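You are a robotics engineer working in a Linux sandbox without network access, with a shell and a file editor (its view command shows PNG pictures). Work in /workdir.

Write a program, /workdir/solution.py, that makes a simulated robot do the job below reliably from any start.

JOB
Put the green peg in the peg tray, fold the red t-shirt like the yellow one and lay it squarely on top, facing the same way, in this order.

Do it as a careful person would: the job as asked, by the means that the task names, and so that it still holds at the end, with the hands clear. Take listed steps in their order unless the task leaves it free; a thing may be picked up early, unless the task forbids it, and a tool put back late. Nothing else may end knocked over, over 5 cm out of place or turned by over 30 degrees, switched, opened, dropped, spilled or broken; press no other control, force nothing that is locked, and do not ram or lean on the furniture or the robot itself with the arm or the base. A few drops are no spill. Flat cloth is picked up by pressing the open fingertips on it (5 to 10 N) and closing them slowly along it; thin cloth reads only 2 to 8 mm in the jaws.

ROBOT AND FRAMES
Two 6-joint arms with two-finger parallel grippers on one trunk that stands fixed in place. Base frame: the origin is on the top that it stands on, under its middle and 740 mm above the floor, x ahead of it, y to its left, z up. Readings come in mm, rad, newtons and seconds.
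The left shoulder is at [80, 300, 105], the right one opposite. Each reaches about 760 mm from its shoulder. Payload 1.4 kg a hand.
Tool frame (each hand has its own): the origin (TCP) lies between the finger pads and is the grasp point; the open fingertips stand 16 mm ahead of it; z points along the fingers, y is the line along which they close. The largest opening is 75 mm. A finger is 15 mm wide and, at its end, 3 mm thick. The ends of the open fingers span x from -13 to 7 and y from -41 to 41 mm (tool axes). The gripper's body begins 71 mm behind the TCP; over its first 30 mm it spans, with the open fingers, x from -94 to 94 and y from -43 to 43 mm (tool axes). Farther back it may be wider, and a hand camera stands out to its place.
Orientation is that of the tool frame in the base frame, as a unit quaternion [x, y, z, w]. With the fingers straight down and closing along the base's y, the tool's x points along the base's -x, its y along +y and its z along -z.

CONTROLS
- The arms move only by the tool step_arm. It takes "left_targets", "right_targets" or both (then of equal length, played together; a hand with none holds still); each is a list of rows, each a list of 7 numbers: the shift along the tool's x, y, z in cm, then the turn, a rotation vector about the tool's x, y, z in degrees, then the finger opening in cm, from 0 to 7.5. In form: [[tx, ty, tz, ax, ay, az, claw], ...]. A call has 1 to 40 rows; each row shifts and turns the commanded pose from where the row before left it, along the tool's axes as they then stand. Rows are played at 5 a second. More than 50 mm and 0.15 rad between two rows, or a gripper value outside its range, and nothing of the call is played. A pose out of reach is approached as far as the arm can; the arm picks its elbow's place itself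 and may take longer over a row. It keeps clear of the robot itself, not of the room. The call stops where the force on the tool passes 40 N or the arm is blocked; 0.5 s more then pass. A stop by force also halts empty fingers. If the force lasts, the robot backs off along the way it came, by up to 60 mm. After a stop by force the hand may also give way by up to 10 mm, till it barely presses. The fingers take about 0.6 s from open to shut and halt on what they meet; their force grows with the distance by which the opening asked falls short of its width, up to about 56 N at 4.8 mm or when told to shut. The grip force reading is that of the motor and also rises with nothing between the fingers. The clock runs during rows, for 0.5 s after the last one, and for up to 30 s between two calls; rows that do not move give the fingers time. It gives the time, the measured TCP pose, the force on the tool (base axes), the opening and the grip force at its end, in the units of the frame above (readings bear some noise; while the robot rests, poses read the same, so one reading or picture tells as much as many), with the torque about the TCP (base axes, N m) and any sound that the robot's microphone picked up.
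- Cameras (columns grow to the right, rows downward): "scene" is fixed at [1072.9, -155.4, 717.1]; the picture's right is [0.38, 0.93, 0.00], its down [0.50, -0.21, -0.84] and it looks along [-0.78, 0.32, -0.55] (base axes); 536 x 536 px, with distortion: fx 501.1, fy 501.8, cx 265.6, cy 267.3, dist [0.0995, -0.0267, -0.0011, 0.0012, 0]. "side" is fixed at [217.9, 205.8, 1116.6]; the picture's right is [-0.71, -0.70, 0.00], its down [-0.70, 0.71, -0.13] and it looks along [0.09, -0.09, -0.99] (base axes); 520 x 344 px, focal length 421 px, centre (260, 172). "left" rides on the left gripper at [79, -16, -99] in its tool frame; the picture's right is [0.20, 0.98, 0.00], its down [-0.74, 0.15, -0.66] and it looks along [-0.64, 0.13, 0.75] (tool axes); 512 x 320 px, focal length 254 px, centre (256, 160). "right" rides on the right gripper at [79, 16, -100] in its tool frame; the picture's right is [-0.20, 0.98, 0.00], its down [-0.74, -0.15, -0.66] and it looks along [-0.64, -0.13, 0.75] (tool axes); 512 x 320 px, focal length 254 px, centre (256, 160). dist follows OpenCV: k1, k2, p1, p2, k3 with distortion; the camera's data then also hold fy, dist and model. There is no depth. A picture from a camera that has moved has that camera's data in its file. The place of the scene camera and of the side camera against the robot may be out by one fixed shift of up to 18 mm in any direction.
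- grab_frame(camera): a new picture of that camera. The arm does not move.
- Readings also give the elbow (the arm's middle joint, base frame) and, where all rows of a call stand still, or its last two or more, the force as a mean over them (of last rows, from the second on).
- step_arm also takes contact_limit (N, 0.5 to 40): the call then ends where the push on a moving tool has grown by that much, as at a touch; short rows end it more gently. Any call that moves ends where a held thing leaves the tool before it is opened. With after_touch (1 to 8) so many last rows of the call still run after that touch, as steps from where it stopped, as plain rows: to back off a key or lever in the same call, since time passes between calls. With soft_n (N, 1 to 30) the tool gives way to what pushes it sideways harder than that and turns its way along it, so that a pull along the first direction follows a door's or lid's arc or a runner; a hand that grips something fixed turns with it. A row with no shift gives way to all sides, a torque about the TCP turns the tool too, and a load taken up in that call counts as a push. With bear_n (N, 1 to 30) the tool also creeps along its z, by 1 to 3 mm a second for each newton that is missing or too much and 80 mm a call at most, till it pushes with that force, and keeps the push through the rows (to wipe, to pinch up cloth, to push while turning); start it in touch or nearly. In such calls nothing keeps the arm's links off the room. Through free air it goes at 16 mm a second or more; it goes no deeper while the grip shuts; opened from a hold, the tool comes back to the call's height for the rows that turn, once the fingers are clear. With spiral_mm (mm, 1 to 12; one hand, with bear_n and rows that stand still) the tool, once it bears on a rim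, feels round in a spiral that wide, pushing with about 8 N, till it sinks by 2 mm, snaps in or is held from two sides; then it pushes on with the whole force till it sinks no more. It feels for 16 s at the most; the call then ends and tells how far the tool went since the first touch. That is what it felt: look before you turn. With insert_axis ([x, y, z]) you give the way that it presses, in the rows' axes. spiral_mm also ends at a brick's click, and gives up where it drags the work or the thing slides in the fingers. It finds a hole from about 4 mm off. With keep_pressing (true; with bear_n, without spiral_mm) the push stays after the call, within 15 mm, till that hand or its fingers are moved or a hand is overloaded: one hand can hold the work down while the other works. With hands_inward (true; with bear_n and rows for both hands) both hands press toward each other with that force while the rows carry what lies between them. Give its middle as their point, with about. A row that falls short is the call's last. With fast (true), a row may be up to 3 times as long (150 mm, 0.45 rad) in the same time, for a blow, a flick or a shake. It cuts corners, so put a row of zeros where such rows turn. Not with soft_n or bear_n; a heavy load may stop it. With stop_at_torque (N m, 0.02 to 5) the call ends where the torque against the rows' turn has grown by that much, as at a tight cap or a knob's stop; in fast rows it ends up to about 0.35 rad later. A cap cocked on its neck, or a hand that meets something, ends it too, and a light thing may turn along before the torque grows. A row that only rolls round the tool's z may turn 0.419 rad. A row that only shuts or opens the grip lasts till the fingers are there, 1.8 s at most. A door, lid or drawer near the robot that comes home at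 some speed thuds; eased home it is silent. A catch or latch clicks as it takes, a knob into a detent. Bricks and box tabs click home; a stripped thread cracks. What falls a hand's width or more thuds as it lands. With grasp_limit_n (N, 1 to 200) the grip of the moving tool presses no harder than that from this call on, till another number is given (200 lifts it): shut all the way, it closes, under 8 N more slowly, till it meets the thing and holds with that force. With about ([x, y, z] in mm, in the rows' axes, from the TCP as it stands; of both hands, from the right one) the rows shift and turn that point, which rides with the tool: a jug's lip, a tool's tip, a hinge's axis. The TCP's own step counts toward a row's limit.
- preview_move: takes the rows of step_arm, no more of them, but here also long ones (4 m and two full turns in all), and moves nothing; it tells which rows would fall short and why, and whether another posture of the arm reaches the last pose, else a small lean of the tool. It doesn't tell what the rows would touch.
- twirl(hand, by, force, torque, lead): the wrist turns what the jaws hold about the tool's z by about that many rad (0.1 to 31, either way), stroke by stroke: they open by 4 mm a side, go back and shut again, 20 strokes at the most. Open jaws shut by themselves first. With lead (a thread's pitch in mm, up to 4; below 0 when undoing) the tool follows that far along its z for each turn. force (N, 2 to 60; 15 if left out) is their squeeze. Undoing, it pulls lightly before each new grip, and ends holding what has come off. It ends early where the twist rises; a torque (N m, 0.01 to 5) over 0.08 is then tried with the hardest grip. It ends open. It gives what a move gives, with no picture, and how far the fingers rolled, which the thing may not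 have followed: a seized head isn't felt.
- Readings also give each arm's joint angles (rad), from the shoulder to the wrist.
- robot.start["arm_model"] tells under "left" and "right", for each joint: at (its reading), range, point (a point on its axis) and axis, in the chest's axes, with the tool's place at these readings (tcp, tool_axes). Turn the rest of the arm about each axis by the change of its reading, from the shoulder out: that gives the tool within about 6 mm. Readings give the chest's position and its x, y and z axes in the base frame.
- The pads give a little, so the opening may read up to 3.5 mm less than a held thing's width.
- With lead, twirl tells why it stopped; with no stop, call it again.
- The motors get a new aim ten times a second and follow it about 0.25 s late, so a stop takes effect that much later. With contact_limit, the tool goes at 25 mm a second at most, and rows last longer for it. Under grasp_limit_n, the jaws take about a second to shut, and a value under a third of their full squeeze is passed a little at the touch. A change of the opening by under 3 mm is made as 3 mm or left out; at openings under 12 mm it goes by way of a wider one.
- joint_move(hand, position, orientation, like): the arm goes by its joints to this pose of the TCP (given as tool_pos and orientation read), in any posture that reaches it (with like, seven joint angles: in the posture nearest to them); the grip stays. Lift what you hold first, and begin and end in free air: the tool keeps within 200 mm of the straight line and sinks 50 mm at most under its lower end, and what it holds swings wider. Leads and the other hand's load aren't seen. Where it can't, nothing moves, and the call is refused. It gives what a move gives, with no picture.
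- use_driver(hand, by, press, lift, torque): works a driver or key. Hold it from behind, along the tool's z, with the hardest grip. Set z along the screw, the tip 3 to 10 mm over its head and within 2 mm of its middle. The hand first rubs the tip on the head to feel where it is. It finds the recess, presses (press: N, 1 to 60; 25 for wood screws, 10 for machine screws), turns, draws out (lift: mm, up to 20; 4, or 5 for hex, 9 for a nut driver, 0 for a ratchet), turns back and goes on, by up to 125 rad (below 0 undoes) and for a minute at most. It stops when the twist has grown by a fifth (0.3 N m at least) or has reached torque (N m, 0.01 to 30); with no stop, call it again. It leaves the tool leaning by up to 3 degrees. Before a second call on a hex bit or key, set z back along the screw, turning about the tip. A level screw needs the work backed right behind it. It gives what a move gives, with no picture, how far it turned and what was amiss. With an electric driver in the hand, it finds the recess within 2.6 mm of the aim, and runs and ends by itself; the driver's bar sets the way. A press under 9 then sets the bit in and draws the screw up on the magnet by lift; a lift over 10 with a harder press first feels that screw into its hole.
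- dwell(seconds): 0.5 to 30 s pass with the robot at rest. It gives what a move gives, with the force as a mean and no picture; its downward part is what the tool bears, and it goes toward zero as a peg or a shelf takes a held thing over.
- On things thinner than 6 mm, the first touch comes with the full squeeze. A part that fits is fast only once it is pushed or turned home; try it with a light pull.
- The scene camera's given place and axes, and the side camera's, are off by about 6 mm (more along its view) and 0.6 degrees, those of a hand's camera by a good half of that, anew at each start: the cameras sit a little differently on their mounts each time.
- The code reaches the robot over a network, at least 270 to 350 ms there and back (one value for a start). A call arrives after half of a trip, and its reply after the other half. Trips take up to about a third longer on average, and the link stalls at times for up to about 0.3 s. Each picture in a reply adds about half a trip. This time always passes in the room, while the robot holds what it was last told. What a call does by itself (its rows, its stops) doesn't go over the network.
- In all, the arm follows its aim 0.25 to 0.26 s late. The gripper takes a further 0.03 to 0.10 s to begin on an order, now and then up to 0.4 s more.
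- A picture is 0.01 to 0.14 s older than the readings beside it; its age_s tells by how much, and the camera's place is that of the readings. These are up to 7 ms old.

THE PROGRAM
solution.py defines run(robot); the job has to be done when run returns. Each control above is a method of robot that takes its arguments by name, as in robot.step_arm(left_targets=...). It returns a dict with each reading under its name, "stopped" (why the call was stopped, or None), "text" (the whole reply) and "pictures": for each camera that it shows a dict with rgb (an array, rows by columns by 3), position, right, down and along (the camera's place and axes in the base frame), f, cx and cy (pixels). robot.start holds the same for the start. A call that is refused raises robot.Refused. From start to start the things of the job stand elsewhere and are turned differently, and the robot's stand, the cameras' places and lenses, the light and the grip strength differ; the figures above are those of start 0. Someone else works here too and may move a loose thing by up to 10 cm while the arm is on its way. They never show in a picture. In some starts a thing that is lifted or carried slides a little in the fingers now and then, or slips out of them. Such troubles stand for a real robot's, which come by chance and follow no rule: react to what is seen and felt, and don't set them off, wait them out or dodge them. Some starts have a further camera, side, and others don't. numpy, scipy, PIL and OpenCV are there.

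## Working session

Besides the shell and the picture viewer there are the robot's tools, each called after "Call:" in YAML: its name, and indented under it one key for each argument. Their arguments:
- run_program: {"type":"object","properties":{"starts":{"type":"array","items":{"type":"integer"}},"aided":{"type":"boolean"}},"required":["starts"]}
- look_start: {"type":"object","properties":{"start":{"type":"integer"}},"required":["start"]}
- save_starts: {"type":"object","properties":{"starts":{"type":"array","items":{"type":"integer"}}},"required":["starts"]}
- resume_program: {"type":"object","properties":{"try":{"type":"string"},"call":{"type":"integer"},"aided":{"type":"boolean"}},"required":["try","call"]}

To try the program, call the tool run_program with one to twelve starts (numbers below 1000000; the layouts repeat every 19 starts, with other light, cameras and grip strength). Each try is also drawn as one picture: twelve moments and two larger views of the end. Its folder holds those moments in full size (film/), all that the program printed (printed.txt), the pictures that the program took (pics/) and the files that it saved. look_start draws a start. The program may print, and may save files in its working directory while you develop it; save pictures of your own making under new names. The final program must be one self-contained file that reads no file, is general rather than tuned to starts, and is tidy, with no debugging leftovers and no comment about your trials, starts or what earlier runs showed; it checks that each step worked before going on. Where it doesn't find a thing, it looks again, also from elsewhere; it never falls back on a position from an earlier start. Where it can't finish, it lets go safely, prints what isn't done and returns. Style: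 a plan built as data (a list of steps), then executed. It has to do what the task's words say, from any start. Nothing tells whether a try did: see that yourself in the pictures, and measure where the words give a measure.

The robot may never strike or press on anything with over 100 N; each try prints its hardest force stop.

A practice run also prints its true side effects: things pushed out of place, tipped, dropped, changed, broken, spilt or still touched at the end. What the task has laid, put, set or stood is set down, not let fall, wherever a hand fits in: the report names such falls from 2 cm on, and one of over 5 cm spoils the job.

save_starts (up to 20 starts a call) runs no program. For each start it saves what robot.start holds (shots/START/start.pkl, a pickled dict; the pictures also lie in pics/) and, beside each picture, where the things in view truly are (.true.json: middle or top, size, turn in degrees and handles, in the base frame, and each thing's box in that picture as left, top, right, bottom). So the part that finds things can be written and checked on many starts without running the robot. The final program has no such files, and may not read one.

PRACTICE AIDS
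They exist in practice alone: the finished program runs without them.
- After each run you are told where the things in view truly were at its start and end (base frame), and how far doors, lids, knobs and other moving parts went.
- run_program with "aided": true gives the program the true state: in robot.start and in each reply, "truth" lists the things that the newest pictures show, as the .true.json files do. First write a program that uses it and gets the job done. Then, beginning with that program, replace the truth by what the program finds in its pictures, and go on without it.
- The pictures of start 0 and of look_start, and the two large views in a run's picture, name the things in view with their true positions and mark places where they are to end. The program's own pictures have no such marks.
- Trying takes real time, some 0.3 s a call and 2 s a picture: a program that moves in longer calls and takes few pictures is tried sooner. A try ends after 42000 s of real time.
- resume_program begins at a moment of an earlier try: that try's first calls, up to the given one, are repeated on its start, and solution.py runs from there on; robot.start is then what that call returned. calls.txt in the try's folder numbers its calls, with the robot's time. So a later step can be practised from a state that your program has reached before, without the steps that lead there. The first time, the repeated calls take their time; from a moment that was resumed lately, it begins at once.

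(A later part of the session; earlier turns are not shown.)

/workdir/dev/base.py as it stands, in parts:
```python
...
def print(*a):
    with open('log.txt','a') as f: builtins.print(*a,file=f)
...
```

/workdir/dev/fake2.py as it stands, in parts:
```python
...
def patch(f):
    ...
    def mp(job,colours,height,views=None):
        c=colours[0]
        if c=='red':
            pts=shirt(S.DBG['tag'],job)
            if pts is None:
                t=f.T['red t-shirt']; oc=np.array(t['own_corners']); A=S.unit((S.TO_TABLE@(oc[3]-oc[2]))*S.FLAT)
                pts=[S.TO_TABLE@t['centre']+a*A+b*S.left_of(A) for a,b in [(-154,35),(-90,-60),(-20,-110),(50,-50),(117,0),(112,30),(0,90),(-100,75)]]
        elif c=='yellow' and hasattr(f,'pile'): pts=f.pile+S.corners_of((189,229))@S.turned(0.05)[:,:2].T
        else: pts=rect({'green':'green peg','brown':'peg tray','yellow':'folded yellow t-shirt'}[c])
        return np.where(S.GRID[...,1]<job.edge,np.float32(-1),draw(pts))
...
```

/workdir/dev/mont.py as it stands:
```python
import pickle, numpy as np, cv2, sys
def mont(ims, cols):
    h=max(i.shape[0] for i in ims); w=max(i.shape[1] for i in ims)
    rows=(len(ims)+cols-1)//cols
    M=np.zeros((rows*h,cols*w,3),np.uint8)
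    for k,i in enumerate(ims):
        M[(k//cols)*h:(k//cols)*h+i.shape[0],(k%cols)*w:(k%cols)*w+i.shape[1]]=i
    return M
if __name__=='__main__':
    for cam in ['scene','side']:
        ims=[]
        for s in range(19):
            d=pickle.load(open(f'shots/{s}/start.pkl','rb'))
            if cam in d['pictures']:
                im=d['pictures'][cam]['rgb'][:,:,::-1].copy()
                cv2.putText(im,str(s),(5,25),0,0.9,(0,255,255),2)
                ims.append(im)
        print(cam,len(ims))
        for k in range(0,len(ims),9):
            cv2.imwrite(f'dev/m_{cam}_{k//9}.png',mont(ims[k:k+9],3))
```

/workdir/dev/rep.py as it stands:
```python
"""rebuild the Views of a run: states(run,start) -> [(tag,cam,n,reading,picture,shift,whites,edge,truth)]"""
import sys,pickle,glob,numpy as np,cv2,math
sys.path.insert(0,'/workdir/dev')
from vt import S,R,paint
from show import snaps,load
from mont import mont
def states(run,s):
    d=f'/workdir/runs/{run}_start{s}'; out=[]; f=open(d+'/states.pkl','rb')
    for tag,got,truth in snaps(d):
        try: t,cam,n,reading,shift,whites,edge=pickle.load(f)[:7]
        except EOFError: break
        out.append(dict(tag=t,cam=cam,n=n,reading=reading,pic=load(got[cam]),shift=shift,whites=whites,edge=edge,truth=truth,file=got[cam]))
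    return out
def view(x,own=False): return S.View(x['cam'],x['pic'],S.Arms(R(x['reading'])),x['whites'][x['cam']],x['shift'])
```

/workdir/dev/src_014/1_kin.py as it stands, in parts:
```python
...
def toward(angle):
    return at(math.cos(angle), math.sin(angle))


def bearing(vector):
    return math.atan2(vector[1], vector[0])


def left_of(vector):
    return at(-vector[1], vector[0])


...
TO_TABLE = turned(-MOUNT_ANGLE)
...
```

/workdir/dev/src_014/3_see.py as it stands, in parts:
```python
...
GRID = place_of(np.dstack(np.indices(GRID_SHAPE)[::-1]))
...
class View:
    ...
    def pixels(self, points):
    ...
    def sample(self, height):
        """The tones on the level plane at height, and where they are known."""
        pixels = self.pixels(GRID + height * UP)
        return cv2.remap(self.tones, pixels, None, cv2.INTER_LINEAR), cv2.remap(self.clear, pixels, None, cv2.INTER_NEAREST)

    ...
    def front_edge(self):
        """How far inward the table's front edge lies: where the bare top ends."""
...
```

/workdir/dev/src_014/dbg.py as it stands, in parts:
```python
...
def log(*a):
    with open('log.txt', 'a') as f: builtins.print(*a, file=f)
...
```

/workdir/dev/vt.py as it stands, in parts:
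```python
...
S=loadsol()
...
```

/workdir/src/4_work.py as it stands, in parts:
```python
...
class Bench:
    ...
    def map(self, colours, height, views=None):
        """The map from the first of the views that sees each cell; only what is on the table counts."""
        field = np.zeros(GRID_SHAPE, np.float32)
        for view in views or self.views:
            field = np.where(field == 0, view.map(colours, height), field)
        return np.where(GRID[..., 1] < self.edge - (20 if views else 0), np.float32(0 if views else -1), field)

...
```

View /workdir/dev/o1.png

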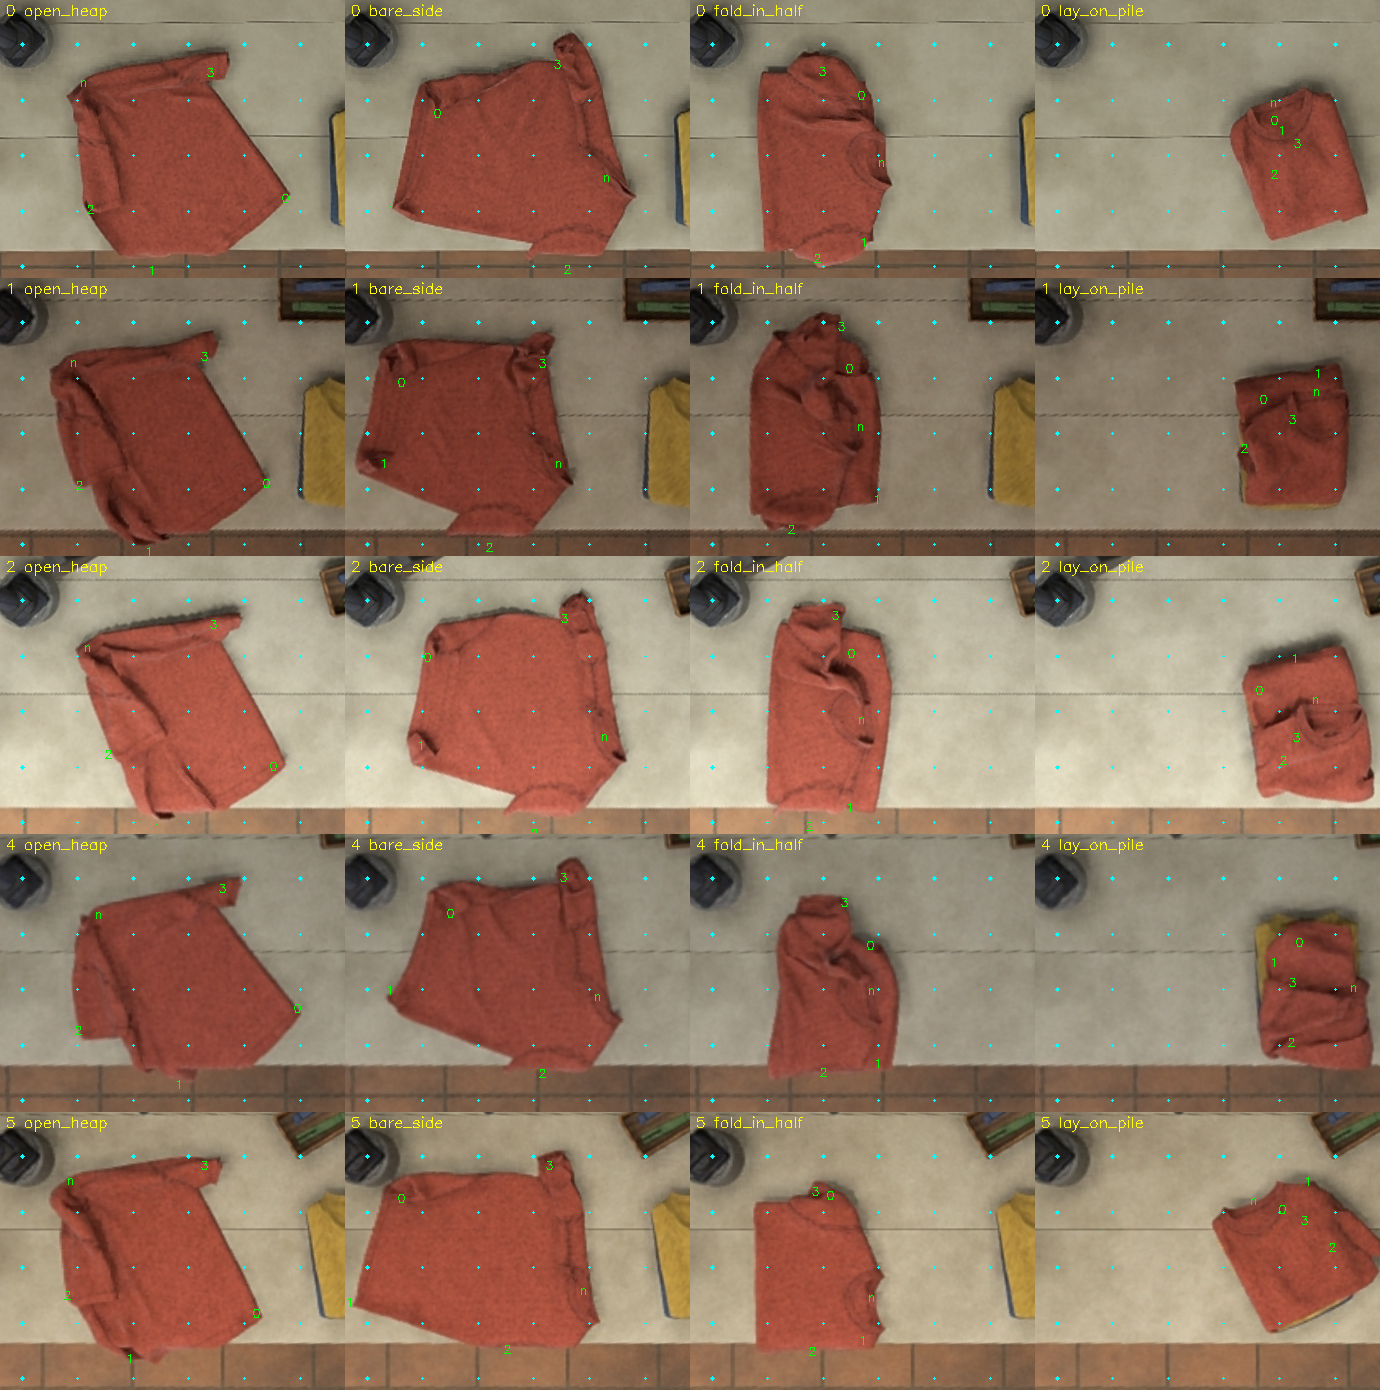

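View /workdir/dev/o2.png

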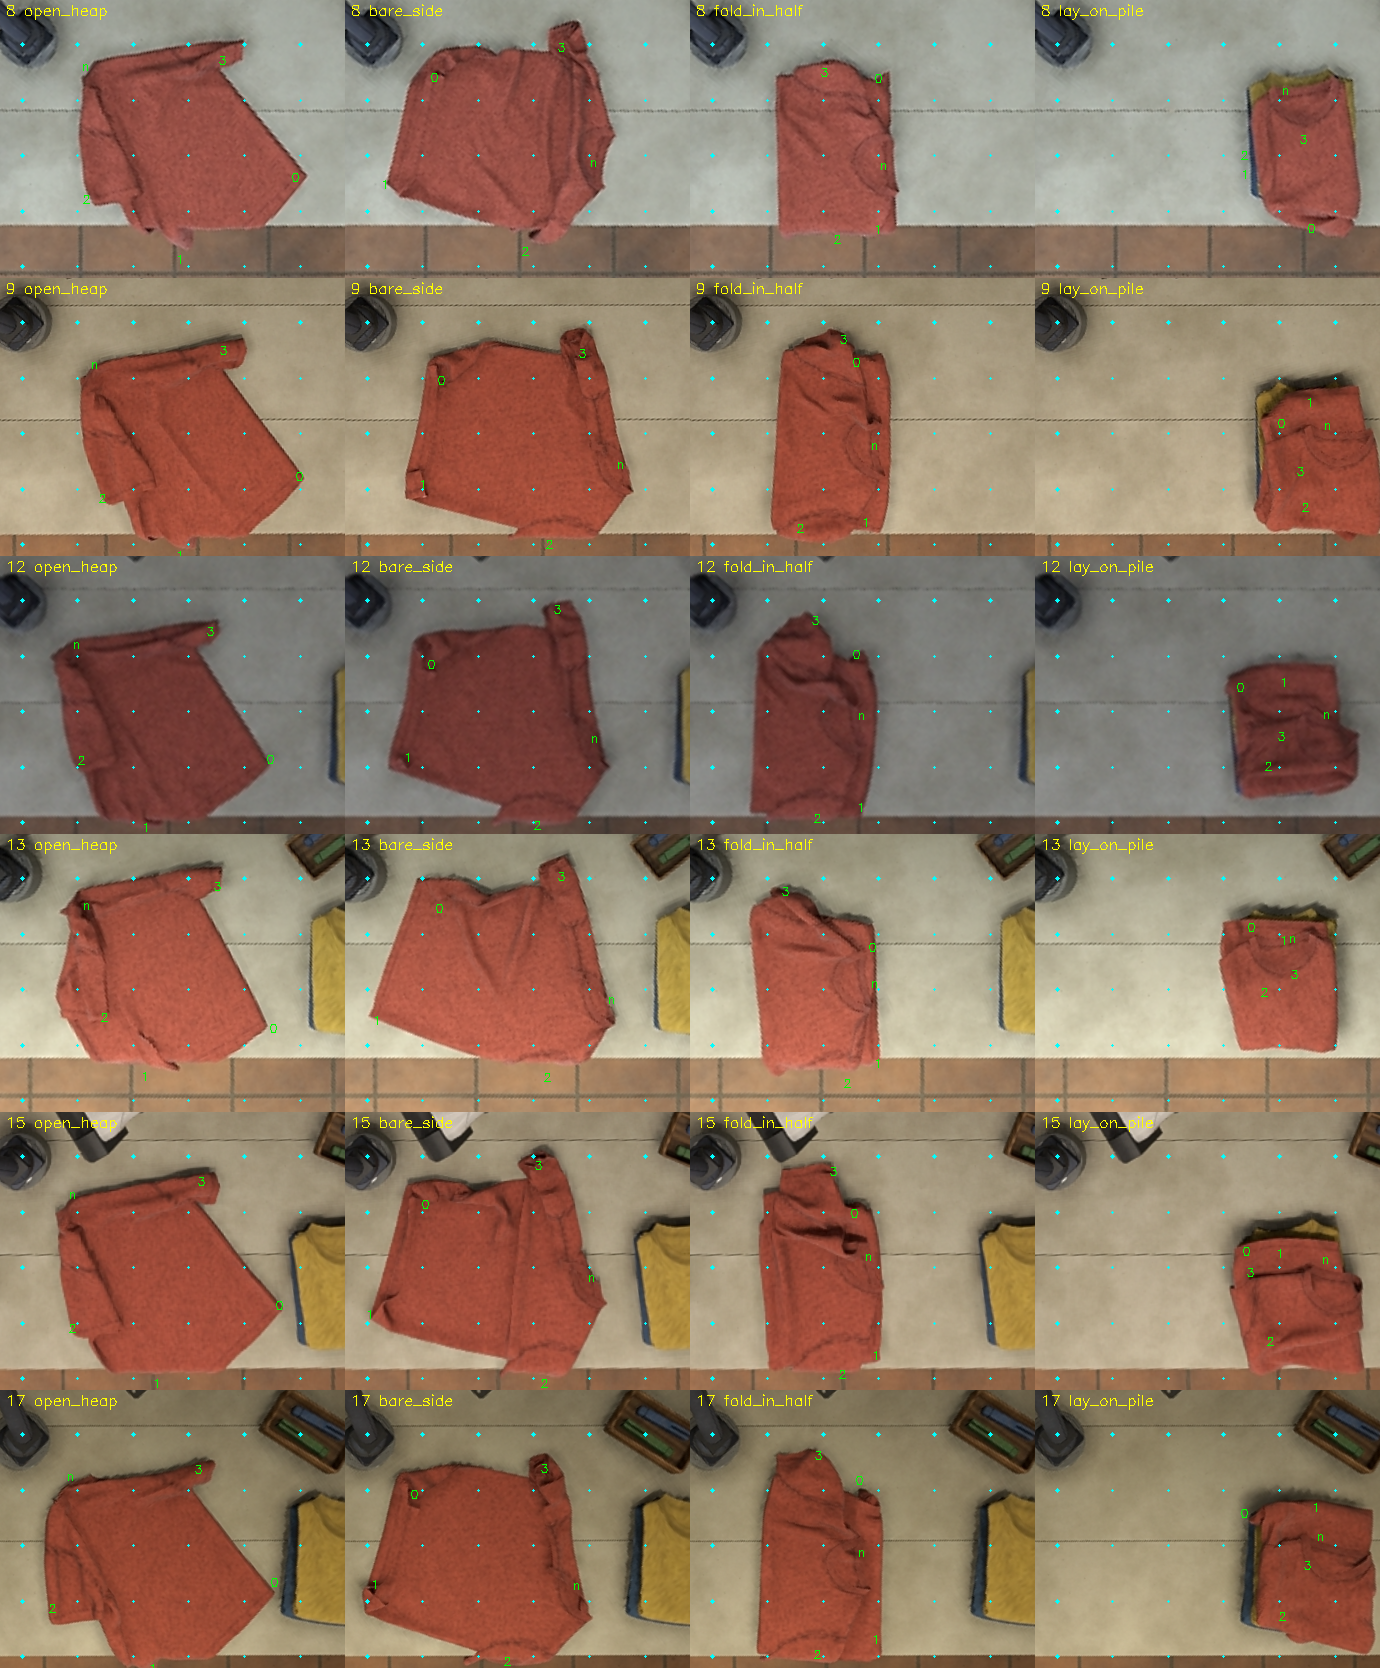

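```bash
cd /workdir; cat dev/t1.py dev/vt.py dev/show.py; python3 dev/t1.py 2>&1 | tail -40; grep -h "^==\|^\[" runs/015_start0/log.txt | cut -c1-90 | awk '/^==/{print; getline; print}' 
```

```text
import sys; sys.path.insert(0,'/workdir/dev')
from rep import *
np.set_printoptions(precision=0,suppress=True)
def outline(x,h=3):
    v=view(x); f=np.where(S.GRID[...,1]<v.front_edge(),np.float32(-1),v.map(['red'],h)); return S.blobs(f,8000)[0],v.front_edge()
for s in [0,1,2,4,5,8,9,12,13,15,17]:
    st=states('015',s)
    b=[x for x in st if x['tag']=='bare_side' and x['cam']=='side'][-1]; t=[x for x in st if x['tag']=='fold_in_half' and x['cam']=='side'][-1]
    o,e=outline(b); corner=S.farthest(o,S.at(-1,-0.8))
    seam,a=S.line_through(S.stretch(o,corner,-40,-190)); hem,h=S.line_through(S.stretch(o,corner,40,190)); up=S.unit(a-S.left_of(h))
    ac=S.left_of(up); sel=o[((o-seam)@ac>70)&((o-seam)@ac<150)]; neck=S.farthest(sel,up)
    T=b['truth']['red t-shirt']; h1=S.TO_TABLE@T['own_corners'][1]; n=S.TO_TABLE@T['neck']
    o2,_=outline(t,8); T2=t['truth']['red t-shirt']; n2=S.TO_TABLE@T2['neck']; h2=S.TO_TABLE@T2['own_corners'][1]
    fold,side=S.line_through(S.stretch(o2,S.crossing(o2,n2*S.FLAT,-S.ALONG),-80,80)); u2=-S.left_of(side)
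    print(s,'seam',round(math.degrees(S.bearing(a))),'hem',round(math.degrees(S.bearing(h))-90),'Lvis',round((neck-hem)@up),'neck s',round((neck-seam)@S.left_of(a)),'true neck',round((n-hem)@up),round((n-seam)@S.left_of(a)),'true hem',round((h1-hem)@up),'| T neck',round((n2-fold)@u2),'hem',round((h2-fold)@u2),round(h2[2]),'side',round(math.degrees(S.bearing(side))), 'n-h1 across',round((n2-h2)@side))
"""check detection on saved starts"""
import sys,pickle,glob,json,importlib.util,numpy as np,cv2,math,time
sys.path.insert(0,'/workdir/dev')
from col import truth,STARTS
from mont import mont
def loadsol():
    spec=importlib.util.spec_from_file_location('sol','/workdir/solution.py'); S=importlib.util.module_from_spec(spec); spec.loader.exec_module(S); return S
S=loadsol()
class R:
    def __init__(s,d): s.start=d
COL={'red':(0,0,255),'brown':(0,80,140),'yellow':(0,255,255),'green':(0,255,0),'blue':(255,0,0)}
def paint(v,z=10):
    px=v.pixels(S.GRID+z*S.UP); im=cv2.remap(v.picture['rgb'][:,:,::-1].copy(),px,None,cv2.INTER_LINEAR)
    known=v.sample(z)[1]; im[known==0]//=3
    for c in COL:
        m=np.uint8(v.map([c],z)>0); cs=cv2.findContours(m,cv2.RETR_LIST,cv2.CHAIN_APPROX_NONE)[0]; cv2.drawContours(im,[k for k in cs if len(k)>6],-1,COL[c],1)
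    return im
if __name__=='__main__':
    cam=sys.argv[1]; ims=[]
    for s in map(int,sys.argv[2:]):
        d=pickle.load(open(f'/workdir/shots/{s}/start.pkl','rb')); a=S.Arms(R(d)); v=S.View(cam,d['pictures'][cam],a)
        im=paint(v); e=v.front_edge(); r=int(S.cell_of(S.at(0,e))[1]); im[r,::4]=255; im=im[::-1].copy()
        cv2.putText(im,f'{s} {e:.0f}',(5,20),0,0.7,(0,255,255),2); ims.append(im[30:,50:650])
    cv2.imwrite('/workdir/dev/o.png',mont(ims,3))
"""python3 dev/show.py RUN cam tag[,tag..] [raw] [starts..]: ortho maps in table axes (right=-U.. up=-V) of tagged snaps"""
import cv2,sys,glob,json,numpy as np,os
sys.path.insert(0,'/workdir/dev')
from mont import mont
from ortho import project
U=np.array([1,1,0])/2**.5; V=np.array([-1,1,0])/2**.5
def load(f):
    c=json.load(open(f[:-4]+'.json')); c['rgb']=cv2.imread(f)[:,:,::-1].copy(); return c
def snaps(d):
    """[(tag, {cam: file}, truth)]"""
    fs=sorted(f for f in glob.glob(f'{d}/pics/*.png') if not os.path.basename(f).startswith('000_') and os.path.exists(f[:-4]+'.json')); out=[]
    if not os.path.exists(f'{d}/snaps.txt'): return out
    for l in open(f'{d}/snaps.txt'):
        tag,cams,truth=eval(l); got={}
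        for c in cams:
            if fs: got[c]=fs.pop(0); assert c in got[c],(c,got[c])
        out.append((tag,got,truth))
    return out
def uvmap(c,z=3,res=1.6,u0=-80,u1=560,v0=-460,v1=60):
    Vv,Uu=np.meshgrid(np.arange(v1,v0,-res),np.arange(u0,u1,res),indexing='ij')
    P=Uu[...,None]*U+Vv[...,None]*V+[0,0,z]
    uv=np.nan_to_num(project(c,P),nan=-9).astype(np.float32)
    im=cv2.remap(c['rgb'],uv[...,0]-0.5,uv[...,1]-0.5,cv2.INTER_LINEAR)[:,:,::-1].copy()
    px=lambda u,v:(int((u-u0)/res),int((v1-v)/res))
    for u in range(-100,900,100):
        for v in range(-400,200,100): cv2.circle(im,px(u,v),1 if u and v else 2,(255,255,0),-1)
    return im,px
if __name__=='__main__':
    run,cam,tags=sys.argv[1:4]; rest=sys.argv[4:]; raw='raw' in rest; only=[a for a in rest if a.isdigit()]; kw=dict((a.split('=')[0],float(a.split('=')[1])) for a in rest if '=' in a); cols=int(kw.pop('cols',0)); sc=kw.pop('sc',0.7)
    ims=[]
    for d in sorted(glob.glob(f'/workdir/runs/{run}_start*'),key=lambda d:int(d.split('start')[1].split('_')[0])):
        s=d.split('start')[1]
        if only and s not in only: continue
        for tag,got,truth in snaps(d):
            if tag in tags.split(',') and cam in got:
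                c=load(got[cam])
                if raw: im=cv2.resize(c['rgb'][:,:,::-1],None,fx=sc,fy=sc,interpolation=cv2.INTER_AREA if sc<1 else cv2.INTER_CUBIC)
                else:
                    im,px=uvmap(c,**kw); t=truth.get('red t-shirt')
                    if t:
                        for k,p in enumerate(t['own_corners']+[t['neck']]): cv2.putText(im,'0123n'[k],tuple(np.add(px(p@U,p@V),(-4,4)).tolist()),0,0.4,(0,255,0),1)
                cv2.putText(im,s+' '+tag,(5,20),0,0.7,(0,255,255),2); ims.append(im)
    cv2.imwrite('/workdir/dev/o.png',mont(ims,cols or (3 if len(ims)<10 else 4)))
0 seam -11 hem -12 Lvis 417 neck s 117 true neck 373 151 true hem 5 | T neck 230 hem 191 2 side 93 n-h1 across 141
1 seam -22 hem -12 Lvis 387 neck s 127 true neck 352 158 true hem 52 | T neck 193 hem 223 2 side 90 n-h1 across 131
2 seam -17 hem -12 Lvis 387 neck s 118 true neck 363 167 true hem 48 | T neck 188 hem 176 1 side 87 n-h1 across 161
4 seam -21 hem -20 Lvis 392 neck s 128 true neck 361 172 true hem 8 | T neck 193 hem 206 -52 side 90 n-h1 across 132
5 seam -19 hem -16 Lvis 433 neck s 114 true neck 399 144 true hem 5 | T neck 205 hem 189 -42 side 91 n-h1 across 77
8 seam -17 hem -13 Lvis 378 neck s 123 true neck 374 174 true hem 22 | T neck 215 hem 203 -3 side 91 n-h1 across 115
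9 seam -14 hem -13 Lvis 399 neck s 114 true neck 389 177 true hem 52 | T neck 198 hem 191 2 side 87 n-h1 across 139
12 seam -18 hem -13 Lvis 384 neck s 124 true neck 345 158 true hem 33 | T neck 186 hem 192 2 side 88 n-h1 across 166
13 seam -20 hem -19 Lvis 418 neck s 144 true neck 390 190 true hem 8 | T neck 203 hem 195 -27 side 96 n-h1 across 144
15 seam -14 hem -15 Lvis 396 neck s 142 true neck 375 187 true hem 8 | T neck 205 hem 212 2 side 93 n-h1 across 179
17 seam -18 hem -16 Lvis 399 neck s 116 true neck 363 152 true hem 16 | T neck 180 hem 212 2 side 88 n-h1 across 155
== put_peg 0 call 0
[3.3s real 8] put_peg rows 12  
== make_room 0 call 15
== open_heap 0 call 15
== bare_side 0 call 25
[71.8s real 1300] bare_side rows 22  
== fold_in_half 0 call 34
[103.4s real 2078] fold_in_half rows 25  
== fetch_pile 0 call 46
[129.1s real 2411] fetch_pile rows 18  
== lay_on_pile 0 call 52
[149.6s real 2478] lay_on_pile rows 25  
== return_pile 0 call 74
[202.2s real 3348] return_pile rows 30  
```

```bash
cd /workdir; cat > dev/t2.py <<'EOF'
import sys; sys.path.insert(0,'/workdir/dev')
from rep import *
def light(v,z,u0,u1,v0,v1,res=1.0):
    Vv,Uu=np.meshgrid(np.arange(v1,v0,-res),np.arange(u0,u1,res),indexing='ij'); P=np.dstack([Uu,Vv,0*Uu+z])
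    px=v.pixels(P); L=cv2.remap(np.log(np.float32(v.picture['rgb']).sum(2)+10),px,None,cv2.INTER_CUBIC)
    return L
ims=[]
for s in [0,1,2,5,9,12,13,17]:
    st=states('015',s)
    t=[x for x in st if x['tag']=='fold_in_half' and x['cam']=='side'][-1]
    hs=[x for x in st if x['tag']=='lay_on_pile' and x['cam'] in ('left','right')]
    for x in [t]+hs[2:4]:
        L=light(view(x),8,60,380,-400,-40,1.5); L=L-cv2.GaussianBlur(L,(0,0),8)
        im=cv2.cvtColor(np.uint8(np.clip(128+L*900,0,255)),cv2.COLOR_GRAY2BGR); cv2.putText(im,f"{s} {x['cam']}",(5,15),0,0.5,(0,255,255),1); ims.append(im)
cv2.imwrite('dev/o.png',mont(ims,6))
EOF
python3 dev/t2.py
```

```text
(no output)
```

View /workdir/dev/o.png

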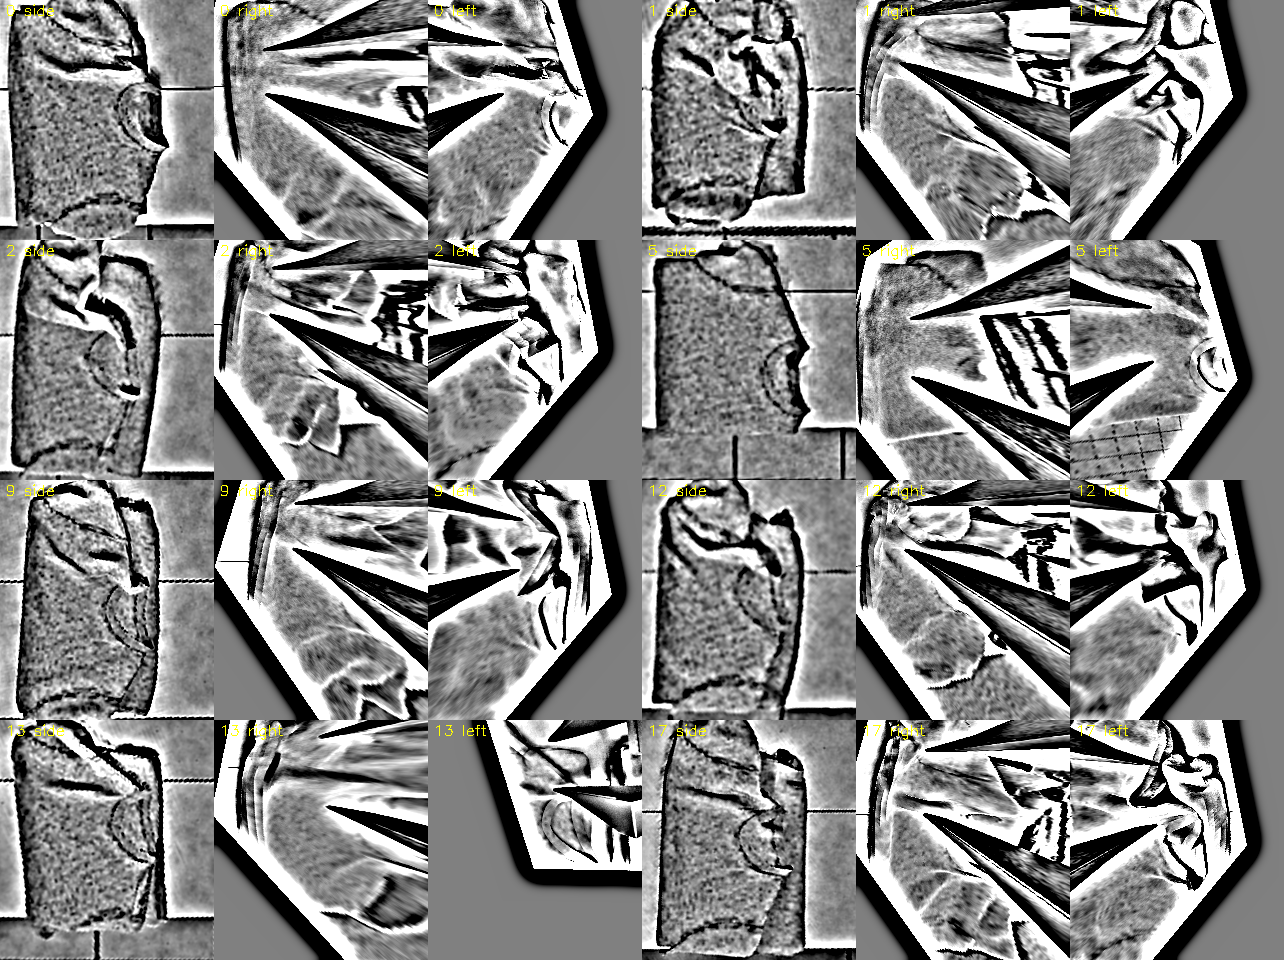

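```bash
cd /workdir; cat > dev/t2.py <<'EOF'
import sys; sys.path.insert(0,'/workdir/dev')
from rep import *
def light(v,z,u0,u1,v0,v1,res=1.0):
    Vv,Uu=np.meshgrid(np.arange(v1,v0,-res),np.arange(u0,u1,res),indexing='ij'); P=np.dstack([Uu,Vv,0*Uu+z])
    px=v.pixels(P); L=cv2.remap(np.log(np.float32(v.picture['rgb']).sum(2)+10),px,None,cv2.INTER_CUBIC)
    return L
ims=[]
for s,tag,name,z in [(0,'fold_in_half','red t-shirt',8),(5,'fold_in_half','red t-shirt',8),(13,'fold_in_half','red t-shirt',8),(9,'fold_in_half','red t-shirt',8),(0,'fetch_pile','folded yellow t-shirt',40),(5,'fetch_pile','folded yellow t-shirt',40),(0,'lay_on_pile','red t-shirt',60),(13,'lay_on_pile','red t-shirt',60)]:
    st=states('015',s)
    x=[x for x in st if x['tag']==tag and x['cam']=='side'][-1]
    T=x['truth'][name]; n=S.TO_TABLE@T['neck'] if 'neck' in T else S.TO_TABLE@T['centre']+90*S.INWARD
    if s==0: print(T)
    L=light(view(x),z,n[0]-100,n[0]+100,n[1]-100,n[1]+100,0.5); L=L-cv2.GaussianBlur(L,(0,0),24)
    im=cv2.cvtColor(np.uint8(np.clip(128+L*600,0,255)),cv2.COLOR_GRAY2BGR); cv2.putText(im,f"{s} {tag}",(5,15),0,0.5,(0,255,255),1)
    im[::40,::40]=(0,255,255); cv2.circle(im,(200,200),3,(0,255,0),-1); ims.append(im)
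cv2.imwrite('dev/o.png',mont(ims,4))
EOF
python3 dev/t2.py
```

```text
{'name': 'red t-shirt', 'centre': [283.0, -22.0, 7.0], 'corners': [[453.0, -55.0, 10.0], [197.0, 136.0, 11.0], [102.0, 22.0, 10.0], [330.0, -204.0, 12.0]], 'top_z': 33.0, 'own_corners': [[255.0, 124.0, 3.0], [445.0, -58.0, 2.0], [407.0, -138.0, -3.0], [174.0, 106.0, 1.0]], 'lies_open': 0.49, 'neck': [366.0, 65.0, 2.0]}
{'name': 'folded yellow t-shirt', 'centre': [606.0, 292.0, 31.0], 'size': [189.0, 229.0, 21.0], 'yaw': 46.0, 'tilt': 0, 'foot_top_z': [21.0, 42.0]}
{'name': 'red t-shirt', 'centre': [455.0, 141.0, 55.0], 'corners': [[588.0, 167.0, 50.0], [405.0, 270.0, 48.0], [321.0, 116.0, 59.0], [506.0, 20.0, 59.0]], 'top_z': 77.0, 'own_corners': [[374.0, 180.0, 44.0], [397.0, 177.0, 43.0], [442.0, 111.0, 42.0], [431.0, 180.0, 51.0]], 'lies_open': 0.29, 'neck': [349.0, 201.0, 44.0]}
```

View /workdir/dev/o.png

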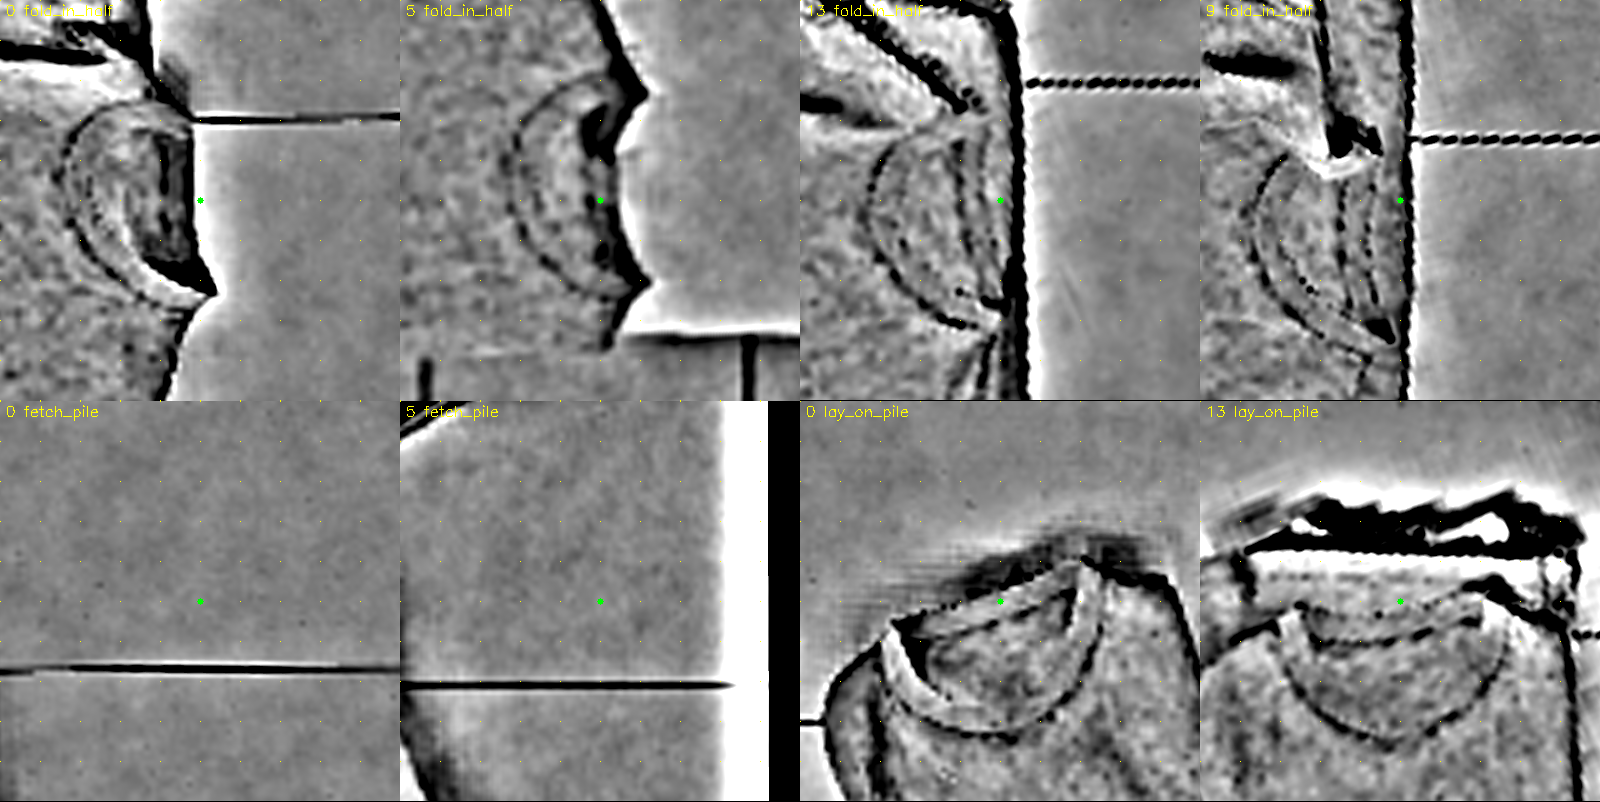

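```bash
cd /workdir; cat > dev/t3.py <<'EOF'
import sys; sys.path.insert(0,'/workdir/dev')
from rep import *
from scipy import ndimage
def collar(v,up,height,radius=56,spread=1.35,segs=7):
    tones,known=v.sample(height); red=cv2.erode(np.uint8(v.map(['red'],height)>0),np.ones((5,5)))
    red[S.GRID[...,1]<v.front_edge()]=0
    light=tones[...,2]
    H={o:ndimage.gaussian_filter(light,1.1,order=o) for o in ((0,2),(1,1),(2,0))}
    noise=np.median(np.abs(H[0,2]+H[2,0])[red>0])
    total=0; half=int(radius/2)+2
    for part in np.array_split(np.linspace(-spread,spread,84)+S.bearing(-up),segs):
        x,y,_=S.toward(part.mean())
        e=np.float32(np.clip((x*x*H[0,2]+2*x*y*H[1,1]+y*y*H[2,0])/noise,-2,3)*red)
        k=np.zeros((2*half+1,)*2,np.float32)
        for a in part: k[int(round(half+radius/2*math.sin(a))),int(round(half+radius/2*math.cos(a)))]+=1/84
        total=total+cv2.dilate(cv2.filter2D(e,-1,k),cv2.getStructuringElement(cv2.MORPH_CROSS,(3,3)))
    i=np.unravel_index(total.argmax(),total.shape); p=S.GRID[i]
    second=total[np.linalg.norm(S.GRID-p,axis=2)>25].max()
    return p,total[i],second
if __name__=='__main__':
  for run,tag,up,z in [('015','bare_side',S.toward(-0.25),3),('015','fold_in_half',S.ALONG,8),('015','lay_on_pile',S.INWARD,58),('015','open_heap',-S.ALONG,3)]:
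    for s in [0,1,2,4,5,8,9,12,13,15,17]:
        st=states(run,s); x=[x for x in st if x['tag']==tag and x['cam']=='side'][-1]
        n=S.TO_TABLE@x['truth']['red t-shirt']['neck']; p,a,b=collar(view(x),up,z)
        print(tag,s,p.round(),'vs truth',round((p-n)@up),round((p-n)@S.left_of(up)),'score %.2f %.2f'%(a,b))
EOF
python3 dev/t3.py
```

```text
bare_side 0 [ 104. -266.    0.] vs truth -310 -106 score 1.55 1.51
bare_side 1 [318. -90.   0.] vs truth -67 151 score 1.97 1.68
bare_side 2 [ 440. -252.    0.] vs truth 13 -3 score 1.61 1.51
bare_side 4 [380. -76.   0.] vs truth -67 123 score 1.67 1.39
bare_side 5 [ 414. -228.    0.] vs truth 20 19 score 1.70 1.61
bare_side 8 [ 410. -208.    0.] vs truth 1 5 score 1.88 1.47
bare_side 9 [ 444. -264.    0.] vs truth -10 -11 score 1.59 1.47
bare_side 12 [ 142. -110.    0.] vs truth -293 68 score 2.38 1.61
bare_side 13 [ 250. -118.    0.] vs truth -208 51 score 1.95 1.63
bare_side 15 [ 410. -214.    0.] vs truth 5 6 score 1.48 1.47
bare_side 17 [358. -64.   0.] vs truth -70 196 score 1.71 1.44
fold_in_half 0 [ 292. -206.    0.] vs truth -13 7 score 1.59 1.18
fold_in_half 1 [174. -86.   0.] vs truth -93 101 score 1.71 1.69
fold_in_half 2 [266. -98.   0.] vs truth -3 116 score 1.59 1.49
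fold_in_half 4 [ 164. -112.    0.] vs truth -123 89 score 1.83 1.48
fold_in_half 5 [ 298. -244.    0.] vs truth 12 10 score 2.25 1.66
fold_in_half 8 [ 288. -220.    0.] vs truth -20 -2 score 1.96 1.88
fold_in_half 9 [ 308. -146.    0.] vs truth 16 75 score 1.61 1.58
fold_in_half 12 [ 150. -110.    0.] vs truth -119 97 score 2.60 2.04
fold_in_half 13 [ 284. -196.    0.] vs truth -8 -7 score 1.87 1.28
fold_in_half 15 [ 152. -102.    0.] vs truth -129 78 score 1.63 1.45
fold_in_half 17 [ 294. -122.    0.] vs truth 25 91 score 1.49 1.46
lay_on_pile 0 [ 380. -118.    0.] vs truth -13 9 score 2.56 1.23
lay_on_pile 1 [ 476. -148.    0.] vs truth -23 -9 score 1.77 1.31
lay_on_pile 2 [ 460. -204.    0.] vs truth -26 5 score 1.89 1.72
lay_on_pile 4 [ 470. -232.    0.] vs truth -36 64 score 1.81 1.68
lay_on_pile 5 [356. -70.   0.] vs truth 9 -2 score 1.79 1.47
lay_on_pile 8 [404. -92.   0.] vs truth -9 6 score 1.99 1.39
lay_on_pile 9 [ 474. -208.    0.] vs truth -22 13 score 2.31 1.23
lay_on_pile 12 [ 392. -156.    0.] vs truth 50 92 score 1.62 1.39
lay_on_pile 13 [ 420. -122.    0.] vs truth -13 4 score 2.42 1.48
lay_on_pile 15 [ 388. -138.    0.] vs truth 48 95 score 1.58 1.57
lay_on_pile 17 [ 478. -190.    0.] vs truth -7 -5 score 2.03 1.34
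open_heap 0 [ 110. -246.    0.] vs truth 0 178 score 1.82 1.61
open_heap 1 [ 130. -250.    0.] vs truth -38 178 score 1.73 1.71
open_heap 2 [ 172. -244.    0.] vs truth -55 159 score 1.76 1.47
open_heap 4 [ 134. -310.    0.] vs truth 3 245 score 1.53 1.44
open_heap 5 [ 112. -202.    0.] vs truth -24 158 score 2.20 1.82
open_heap 8 [ 110. -224.    0.] vs truth 4 185 score 1.71 1.45
open_heap 9 [ 158. -298.    0.] vs truth -28 223 score 1.80 1.69
open_heap 12 [ 104. -228.    0.] vs truth -7 148 score 1.69 1.51
open_heap 13 [  98. -136.    0.] vs truth 17 87 score 1.95 1.71
open_heap 15 [  88. -258.    0.] vs truth 3 189 score 1.74 1.63
open_heap 17 [  54. -242.    0.] vs truth 33 166 score 1.78 1.46
```

```bash
cd /workdir; for s in 0 1 2 4 5 8 9 12 13 15 17; do echo "--- $s"; grep -n "^==\|pile \[\|SETBACK" runs/015_start$s/log.txt | awk '/fetch_pile/{p=1} p' | cut -c1-170; done; grep -l "slipped\|left the tool" runs/01*/log.txt | wc -l;  grep "SETBACK" runs/01[0-5]*/log.txt | sed 's/.*SETBACK//' | cut -c1-60 | sort | uniq -c | sort -rn
```

```text
--- 0
123:== fetch_pile 0 call 46
136:   pile [ 420. -214.   42.] 106 true [([635, -222, 31], 91.0), ([632, -223, 10], 88.0)]
137:== lay_on_pile 0 call 52
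195:== return_pile 0 call 74
208:   pile [ 626. -218.   42.] 92 true [([425, -216, 31], 107.0), ([419, -217, 10], 105.0)]
--- 1
122:== fetch_pile 0 call 45
135:   pile [ 428. -222.   42.] 92 true [([592, -218, 31], 86.0), ([593, -221, 10], 83.0)]
136:== lay_on_pile 0 call 51
194:== return_pile 0 call 73
207:   pile [ 616. -200.   42.] 93 true [([421, -221, 31], 90.0), ([421, -223, 10], 87.0)]
221:   pile [ 580. -228.   42.] 93 true [([421, -221, 31], 90.0), ([421, -223, 10], 87.0)]
234:   pile [ 626. -200.   42.] 98 true [([421, -221, 31], 90.0), ([421, -223, 10], 87.0)]
--- 2
118:== fetch_pile 0 call 44
132:   pile [ 414. -226.   42.] 98 true [([717, -221, 31], 95.0), ([711, -220, 10], 92.0)]
133:== lay_on_pile 0 call 50
188:== return_pile 0 call 71
201:   pile [ 634. -224.   42.] 94 true [([418, -217, 31], 99.0), ([411, -217, 10], 96.0)]
214:   pile [ 730. -244.   42.] 88 true [([418, -217, 31], 99.0), ([411, -217, 10], 96.0)]
220:   SETBACK stopped in row 13 (left hand): the arm was blocked; the commanded pose is now the measured one
228:== return_pile 1 call 91
234:   SETBACK stopped in row 13 (left hand): the arm was blocked; the commanded pose is now the measured one
242:== return_pile 2 call 97
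248:   SETBACK stopped in row 6 (left hand): the arm was blocked; the commanded pose is now the measured one
--- 4
121:== fetch_pile 0 call 44
134:   pile [ 428. -176.   42.] 95 true [([692, -177, 31], 91.0), ([689, -179, 10], 88.0)]
135:== lay_on_pile 0 call 50
191:== return_pile 0 call 72
204:   pile [ 624. -230.   42.] 96 true [([443, -163, 31], 91.0), ([442, -165, 10], 89.0)]
218:   pile [ 674. -182.   42.] 94 true [([443, -163, 31], 91.0), ([442, -165, 10], 89.0)]
--- 5
123:== fetch_pile 0 call 46
136:   pile [ 414. -168.   42.] 117 true [([601, -164, 31], 97.0), ([594, -164, 10], 95.0)]
137:== lay_on_pile 0 call 52
197:== return_pile 0 call 74
210:   pile [ 626. -162.   42.] 88 true [([404, -175, 31], 117.0), ([407, -179, 10], 114.0)]
--- 8
125:== fetch_pile 0 call 46
139:   pile [ 414. -168.   42.] 95 true [([792, -158, 31], 91.0), ([789, -160, 10], 88.0)]
140:== lay_on_pile 0 call 52
195:== return_pile 0 call 73
208:   pile [ 612. -176.   42.] 91 true [([416, -165, 31], 93.0), ([414, -165, 10], 90.0)]
221:   pile [ 752. -176.   42.] 93 true [([416, -165, 31], 93.0), ([414, -165, 10], 90.0)]
235:   pile [ 778. -164.   42.] 99 true [([416, -165, 31], 93.0), ([414, -165, 10], 90.0)]
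--- 9
121:== fetch_pile 0 call 45
135:   pile [ 430. -232.   42.] 95 true [([737, -219, 31], 90.0), ([734, -221, 10], 88.0)]
136:== lay_on_pile 0 call 51
194:== return_pile 0 call 72
207:   pile [ 616. -248.   42.] 93 true [([441, -214, 31], 90.0), ([441, -216, 10], 88.0)]
220:   pile [ 734. -254.   42.] 102 true [([441, -214, 31], 90.0), ([441, -216, 10], 88.0)]
226:   SETBACK stopped in row 5 (left hand): the force on the tool passed its limit at 40 N (the readings are from after the stop); the commanded pose is now the measured
234:== return_pile 1 call 92
240:   SETBACK stopped in row 5 (left hand): the force on the tool passed its limit at 40 N (the readings are from after the stop); the commanded pose is now the measured
248:== return_pile 2 call 98
254:   SETBACK stopped in row 6 (left hand): the force on the tool passed its limit at 43 N (the readings are from after the stop); the commanded pose is now the measured
258:   SETBACK in let_go stopped in row 6 (left hand): the arm was blocked; the commanded pose is now the measured one
--- 12
121:== fetch_pile 0 call 45
134:   pile [ 410. -226.   42.] 95 true [([649, -211, 31], 88.0), ([648, -212, 10], 86.0)]
135:== lay_on_pile 0 call 51
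193:== return_pile 0 call 73
206:   pile [ 620. -206.   42.] 96 true [([408, -224, 31], 94.0), ([404, -223, 10], 92.0)]
219:   pile [ 662. -232.   42.] 83 true [([408, -224, 31], 94.0), ([404, -223, 10], 92.0)]
225:   SETBACK stopped in row 14 (left hand): the arm was blocked; the commanded pose is now the measured one
233:== return_pile 1 call 93
247:   pile [ 640. -226.   42.] 77 true [([408, -224, 31], 94.0), ([404, -223, 10], 92.0)]
261:   pile [ 684. -186.   42.] 86 true [([408, -224, 31], 94.0), ([404, -223, 10], 92.0)]
275:   pile [ 634. -214.   42.] 80 true [([408, -224, 31], 94.0), ([404, -223, 10], 92.0)]
--- 13
121:== fetch_pile 0 call 45
134:   pile [ 422. -178.   42.] 92 true [([621, -170, 31], 88.0), ([620, -170, 10], 86.0)]
135:== lay_on_pile 0 call 51
197:== return_pile 0 call 73
210:   pile [ 616. -188.   42.] 100 true [([425, -172, 31], 91.0), ([422, -173, 10], 88.0)]
--- 15
123:== fetch_pile 0 call 46
136:   pile [ 408. -224.   42.] 96 true [([571, -216, 31], 95.0), ([565, -216, 10], 93.0)]
137:== lay_on_pile 0 call 52
194:== return_pile 0 call 73
207:   pile [ 544. -220.   42.] 91 true [([419, -221, 31], 99.0), ([417, -221, 10], 96.0)]
220:   pile [ 562. -238.   42.] 96 true [([419, -221, 31], 99.0), ([417, -221, 10], 96.0)]
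234:   pile [ 548. -178.   42.] 97 true [([419, -221, 31], 99.0), ([417, -221, 10], 96.0)]
--- 17
131:== fetch_pile 0 call 50
144:   pile [ 430. -222.   42.] 85 true [([564, -207, 31], 85.0), ([564, -209, 10], 82.0)]
145:== lay_on_pile 0 call 56
200:== return_pile 0 call 77
213:   pile [ 496. -218.   42.] 99 true [([429, -221, 31], 85.0), ([429, -222, 10], 83.0)]
226:   pile [ 464. -212.   42.] 95 true [([429, -221, 31], 85.0), ([429, -222, 10], 83.0)]
4
     34  the cloth is not where it was
     16  the fingers closed on nothing
      9  the green thing is not where it was
      3  the peg is not between the fingers
      3  stopped in row 5 (left hand): the arm was blocked (hand on 
      3  a pose was out of reach
      2  stopped in row 5 (left hand): the force on the tool passed 
      2  stopped in row 4 (left hand): the arm was blocked (hand on 
      2  stopped in row 13 (left hand): the arm was blocked; the com
      2  nothing green of the right size is in view
      1  stopped in row 9 (left hand): the force on the tool passed 
      1  stopped in row 8 (right hand): the held thing left the tool
      1  stopped in row 6 (left hand): the force on the tool passed 
      1  stopped in row 6 (left hand): the arm was blocked; the comm
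      1  stopped in row 5 (left hand): the held thing left the tool;
      1  stopped in row 3 (right hand): the arm was blocked (arm nea
      1  stopped in row 22 (left hand): the held thing left the tool
      1  stopped in row 14 (left hand): the arm was blocked; the com
      1  stopped in row 13 (right hand): the arm was blocked (hand o
      1  stopped in row 10 (left hand): the held thing left the tool
      1  in let_go stopped in row 6 (left hand): the arm was blocked
      1  in let_go a pose was out of reach
```

```bash
cd /workdir; awk '/== return_pile/{p=1} p' runs/015_start0/log.txt | cut -c1-200; grep -h "left the tool" runs/01*/log.txt | cut -c1-200 | head -30
```

```text
== return_pile 0 call 74
[202.2s real 3348] return_pile rows 30  
     left at [ 291.3 -211.2   44.9] err [ 1.3  0.4 -0.1] jerr [ 0.1  0.2 -0.3  0.4  0.1  0.3] tilt 22 open 72.1 F [ 0.7 -0.6  2.4]
[204.7s real 3368] return_pile rows 7  
     left at [ 288.8 -213.    -0.5] err [ 4.5 -6.2 12.1] jerr [ 0.  -1.2 -0.4 -0.2  2.  -0.4] tilt 21 open 72.1 F [1.3 0.  7.8]
[210.3s real 3509] return_pile rows 24  
     left at [ 527.3 -224.9   17.1] err [ 0.4 -8.9 10.6] jerr [-0.2 -0.9 -0.7 -0.6 -0.4  0.1] tilt 24 open 72.1 F [-6.   1.3  1.3]
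[212.3s real 3625] return_pile rows 6  
     left at [ 532.1 -224.4  137. ] err [ 5.1 -8.4  7. ] jerr [ 0.1  0.1 -1.2 -1.5  0.2  0. ] tilt 25 open 72.1 F [-0.8  0.1 -1.1]
[218.4s real 3663] return_pile rows 26  
     left at [479.7 304.4 239. ] err [ 2.2 -1.9  6.1] jerr [-0.4 -0.3 -0.7 -0.1 -0.4  0.7] tilt 46 open 72.1 F [2.1 1.7 3.7]
     right at [-135.  -534.9  239. ] err [ 0.4  2.2 -6.6] jerr [-0.1  0.6  0.2  0.9  0.5 -0.3] tilt 44 open 32.6 F [-0.5  0.6  0.5]
   truth [[616, -135, 44], [624, -157, 43], [588, -228, 42], [643, -185, 51]] neck [621, -103, 43] open 0.28 top 77.0 
   pile [ 626. -218.   42.] 92 true [([425, -216, 31], 107.0), ([419, -217, 10], 105.0)]
[58.8s real 364] open_heap rows 9 stopped in row 8 (right hand): the held thing left the tool; the commanded pose is now the measured one ['stopped in row 8 (right hand): the held thing left the tool;
   SETBACK stopped in row 8 (right hand): the held thing left the tool; the commanded pose is now the measured one
[183.2s real 2856] lay_on_pile rows 25 stopped in row 10 (left hand): the held thing left the tool; the commanded pose is now the measured one ['stopped in row 10 (left hand): the held thing left the 
   SETBACK stopped in row 10 (left hand): the held thing left the tool; the commanded pose is now the measured one
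[204.7s real 3315] lay_on_pile rows 24 stopped in row 22 (left hand): the held thing left the tool; the commanded pose is now the measured one ['stopped in row 22 (left hand): the held thing left the 
   SETBACK stopped in row 22 (left hand): the held thing left the tool; the commanded pose is now the measured one
[139.9s real 2699] fold_in_half rows 10 stopped in row 5 (left hand): the held thing left the tool; the commanded pose is now the measured one ['stops so far: 1', 'stopped in row 5 (left hand): the he
   SETBACK stopped in row 5 (left hand): the held thing left the tool; the commanded pose is now the measured one
```

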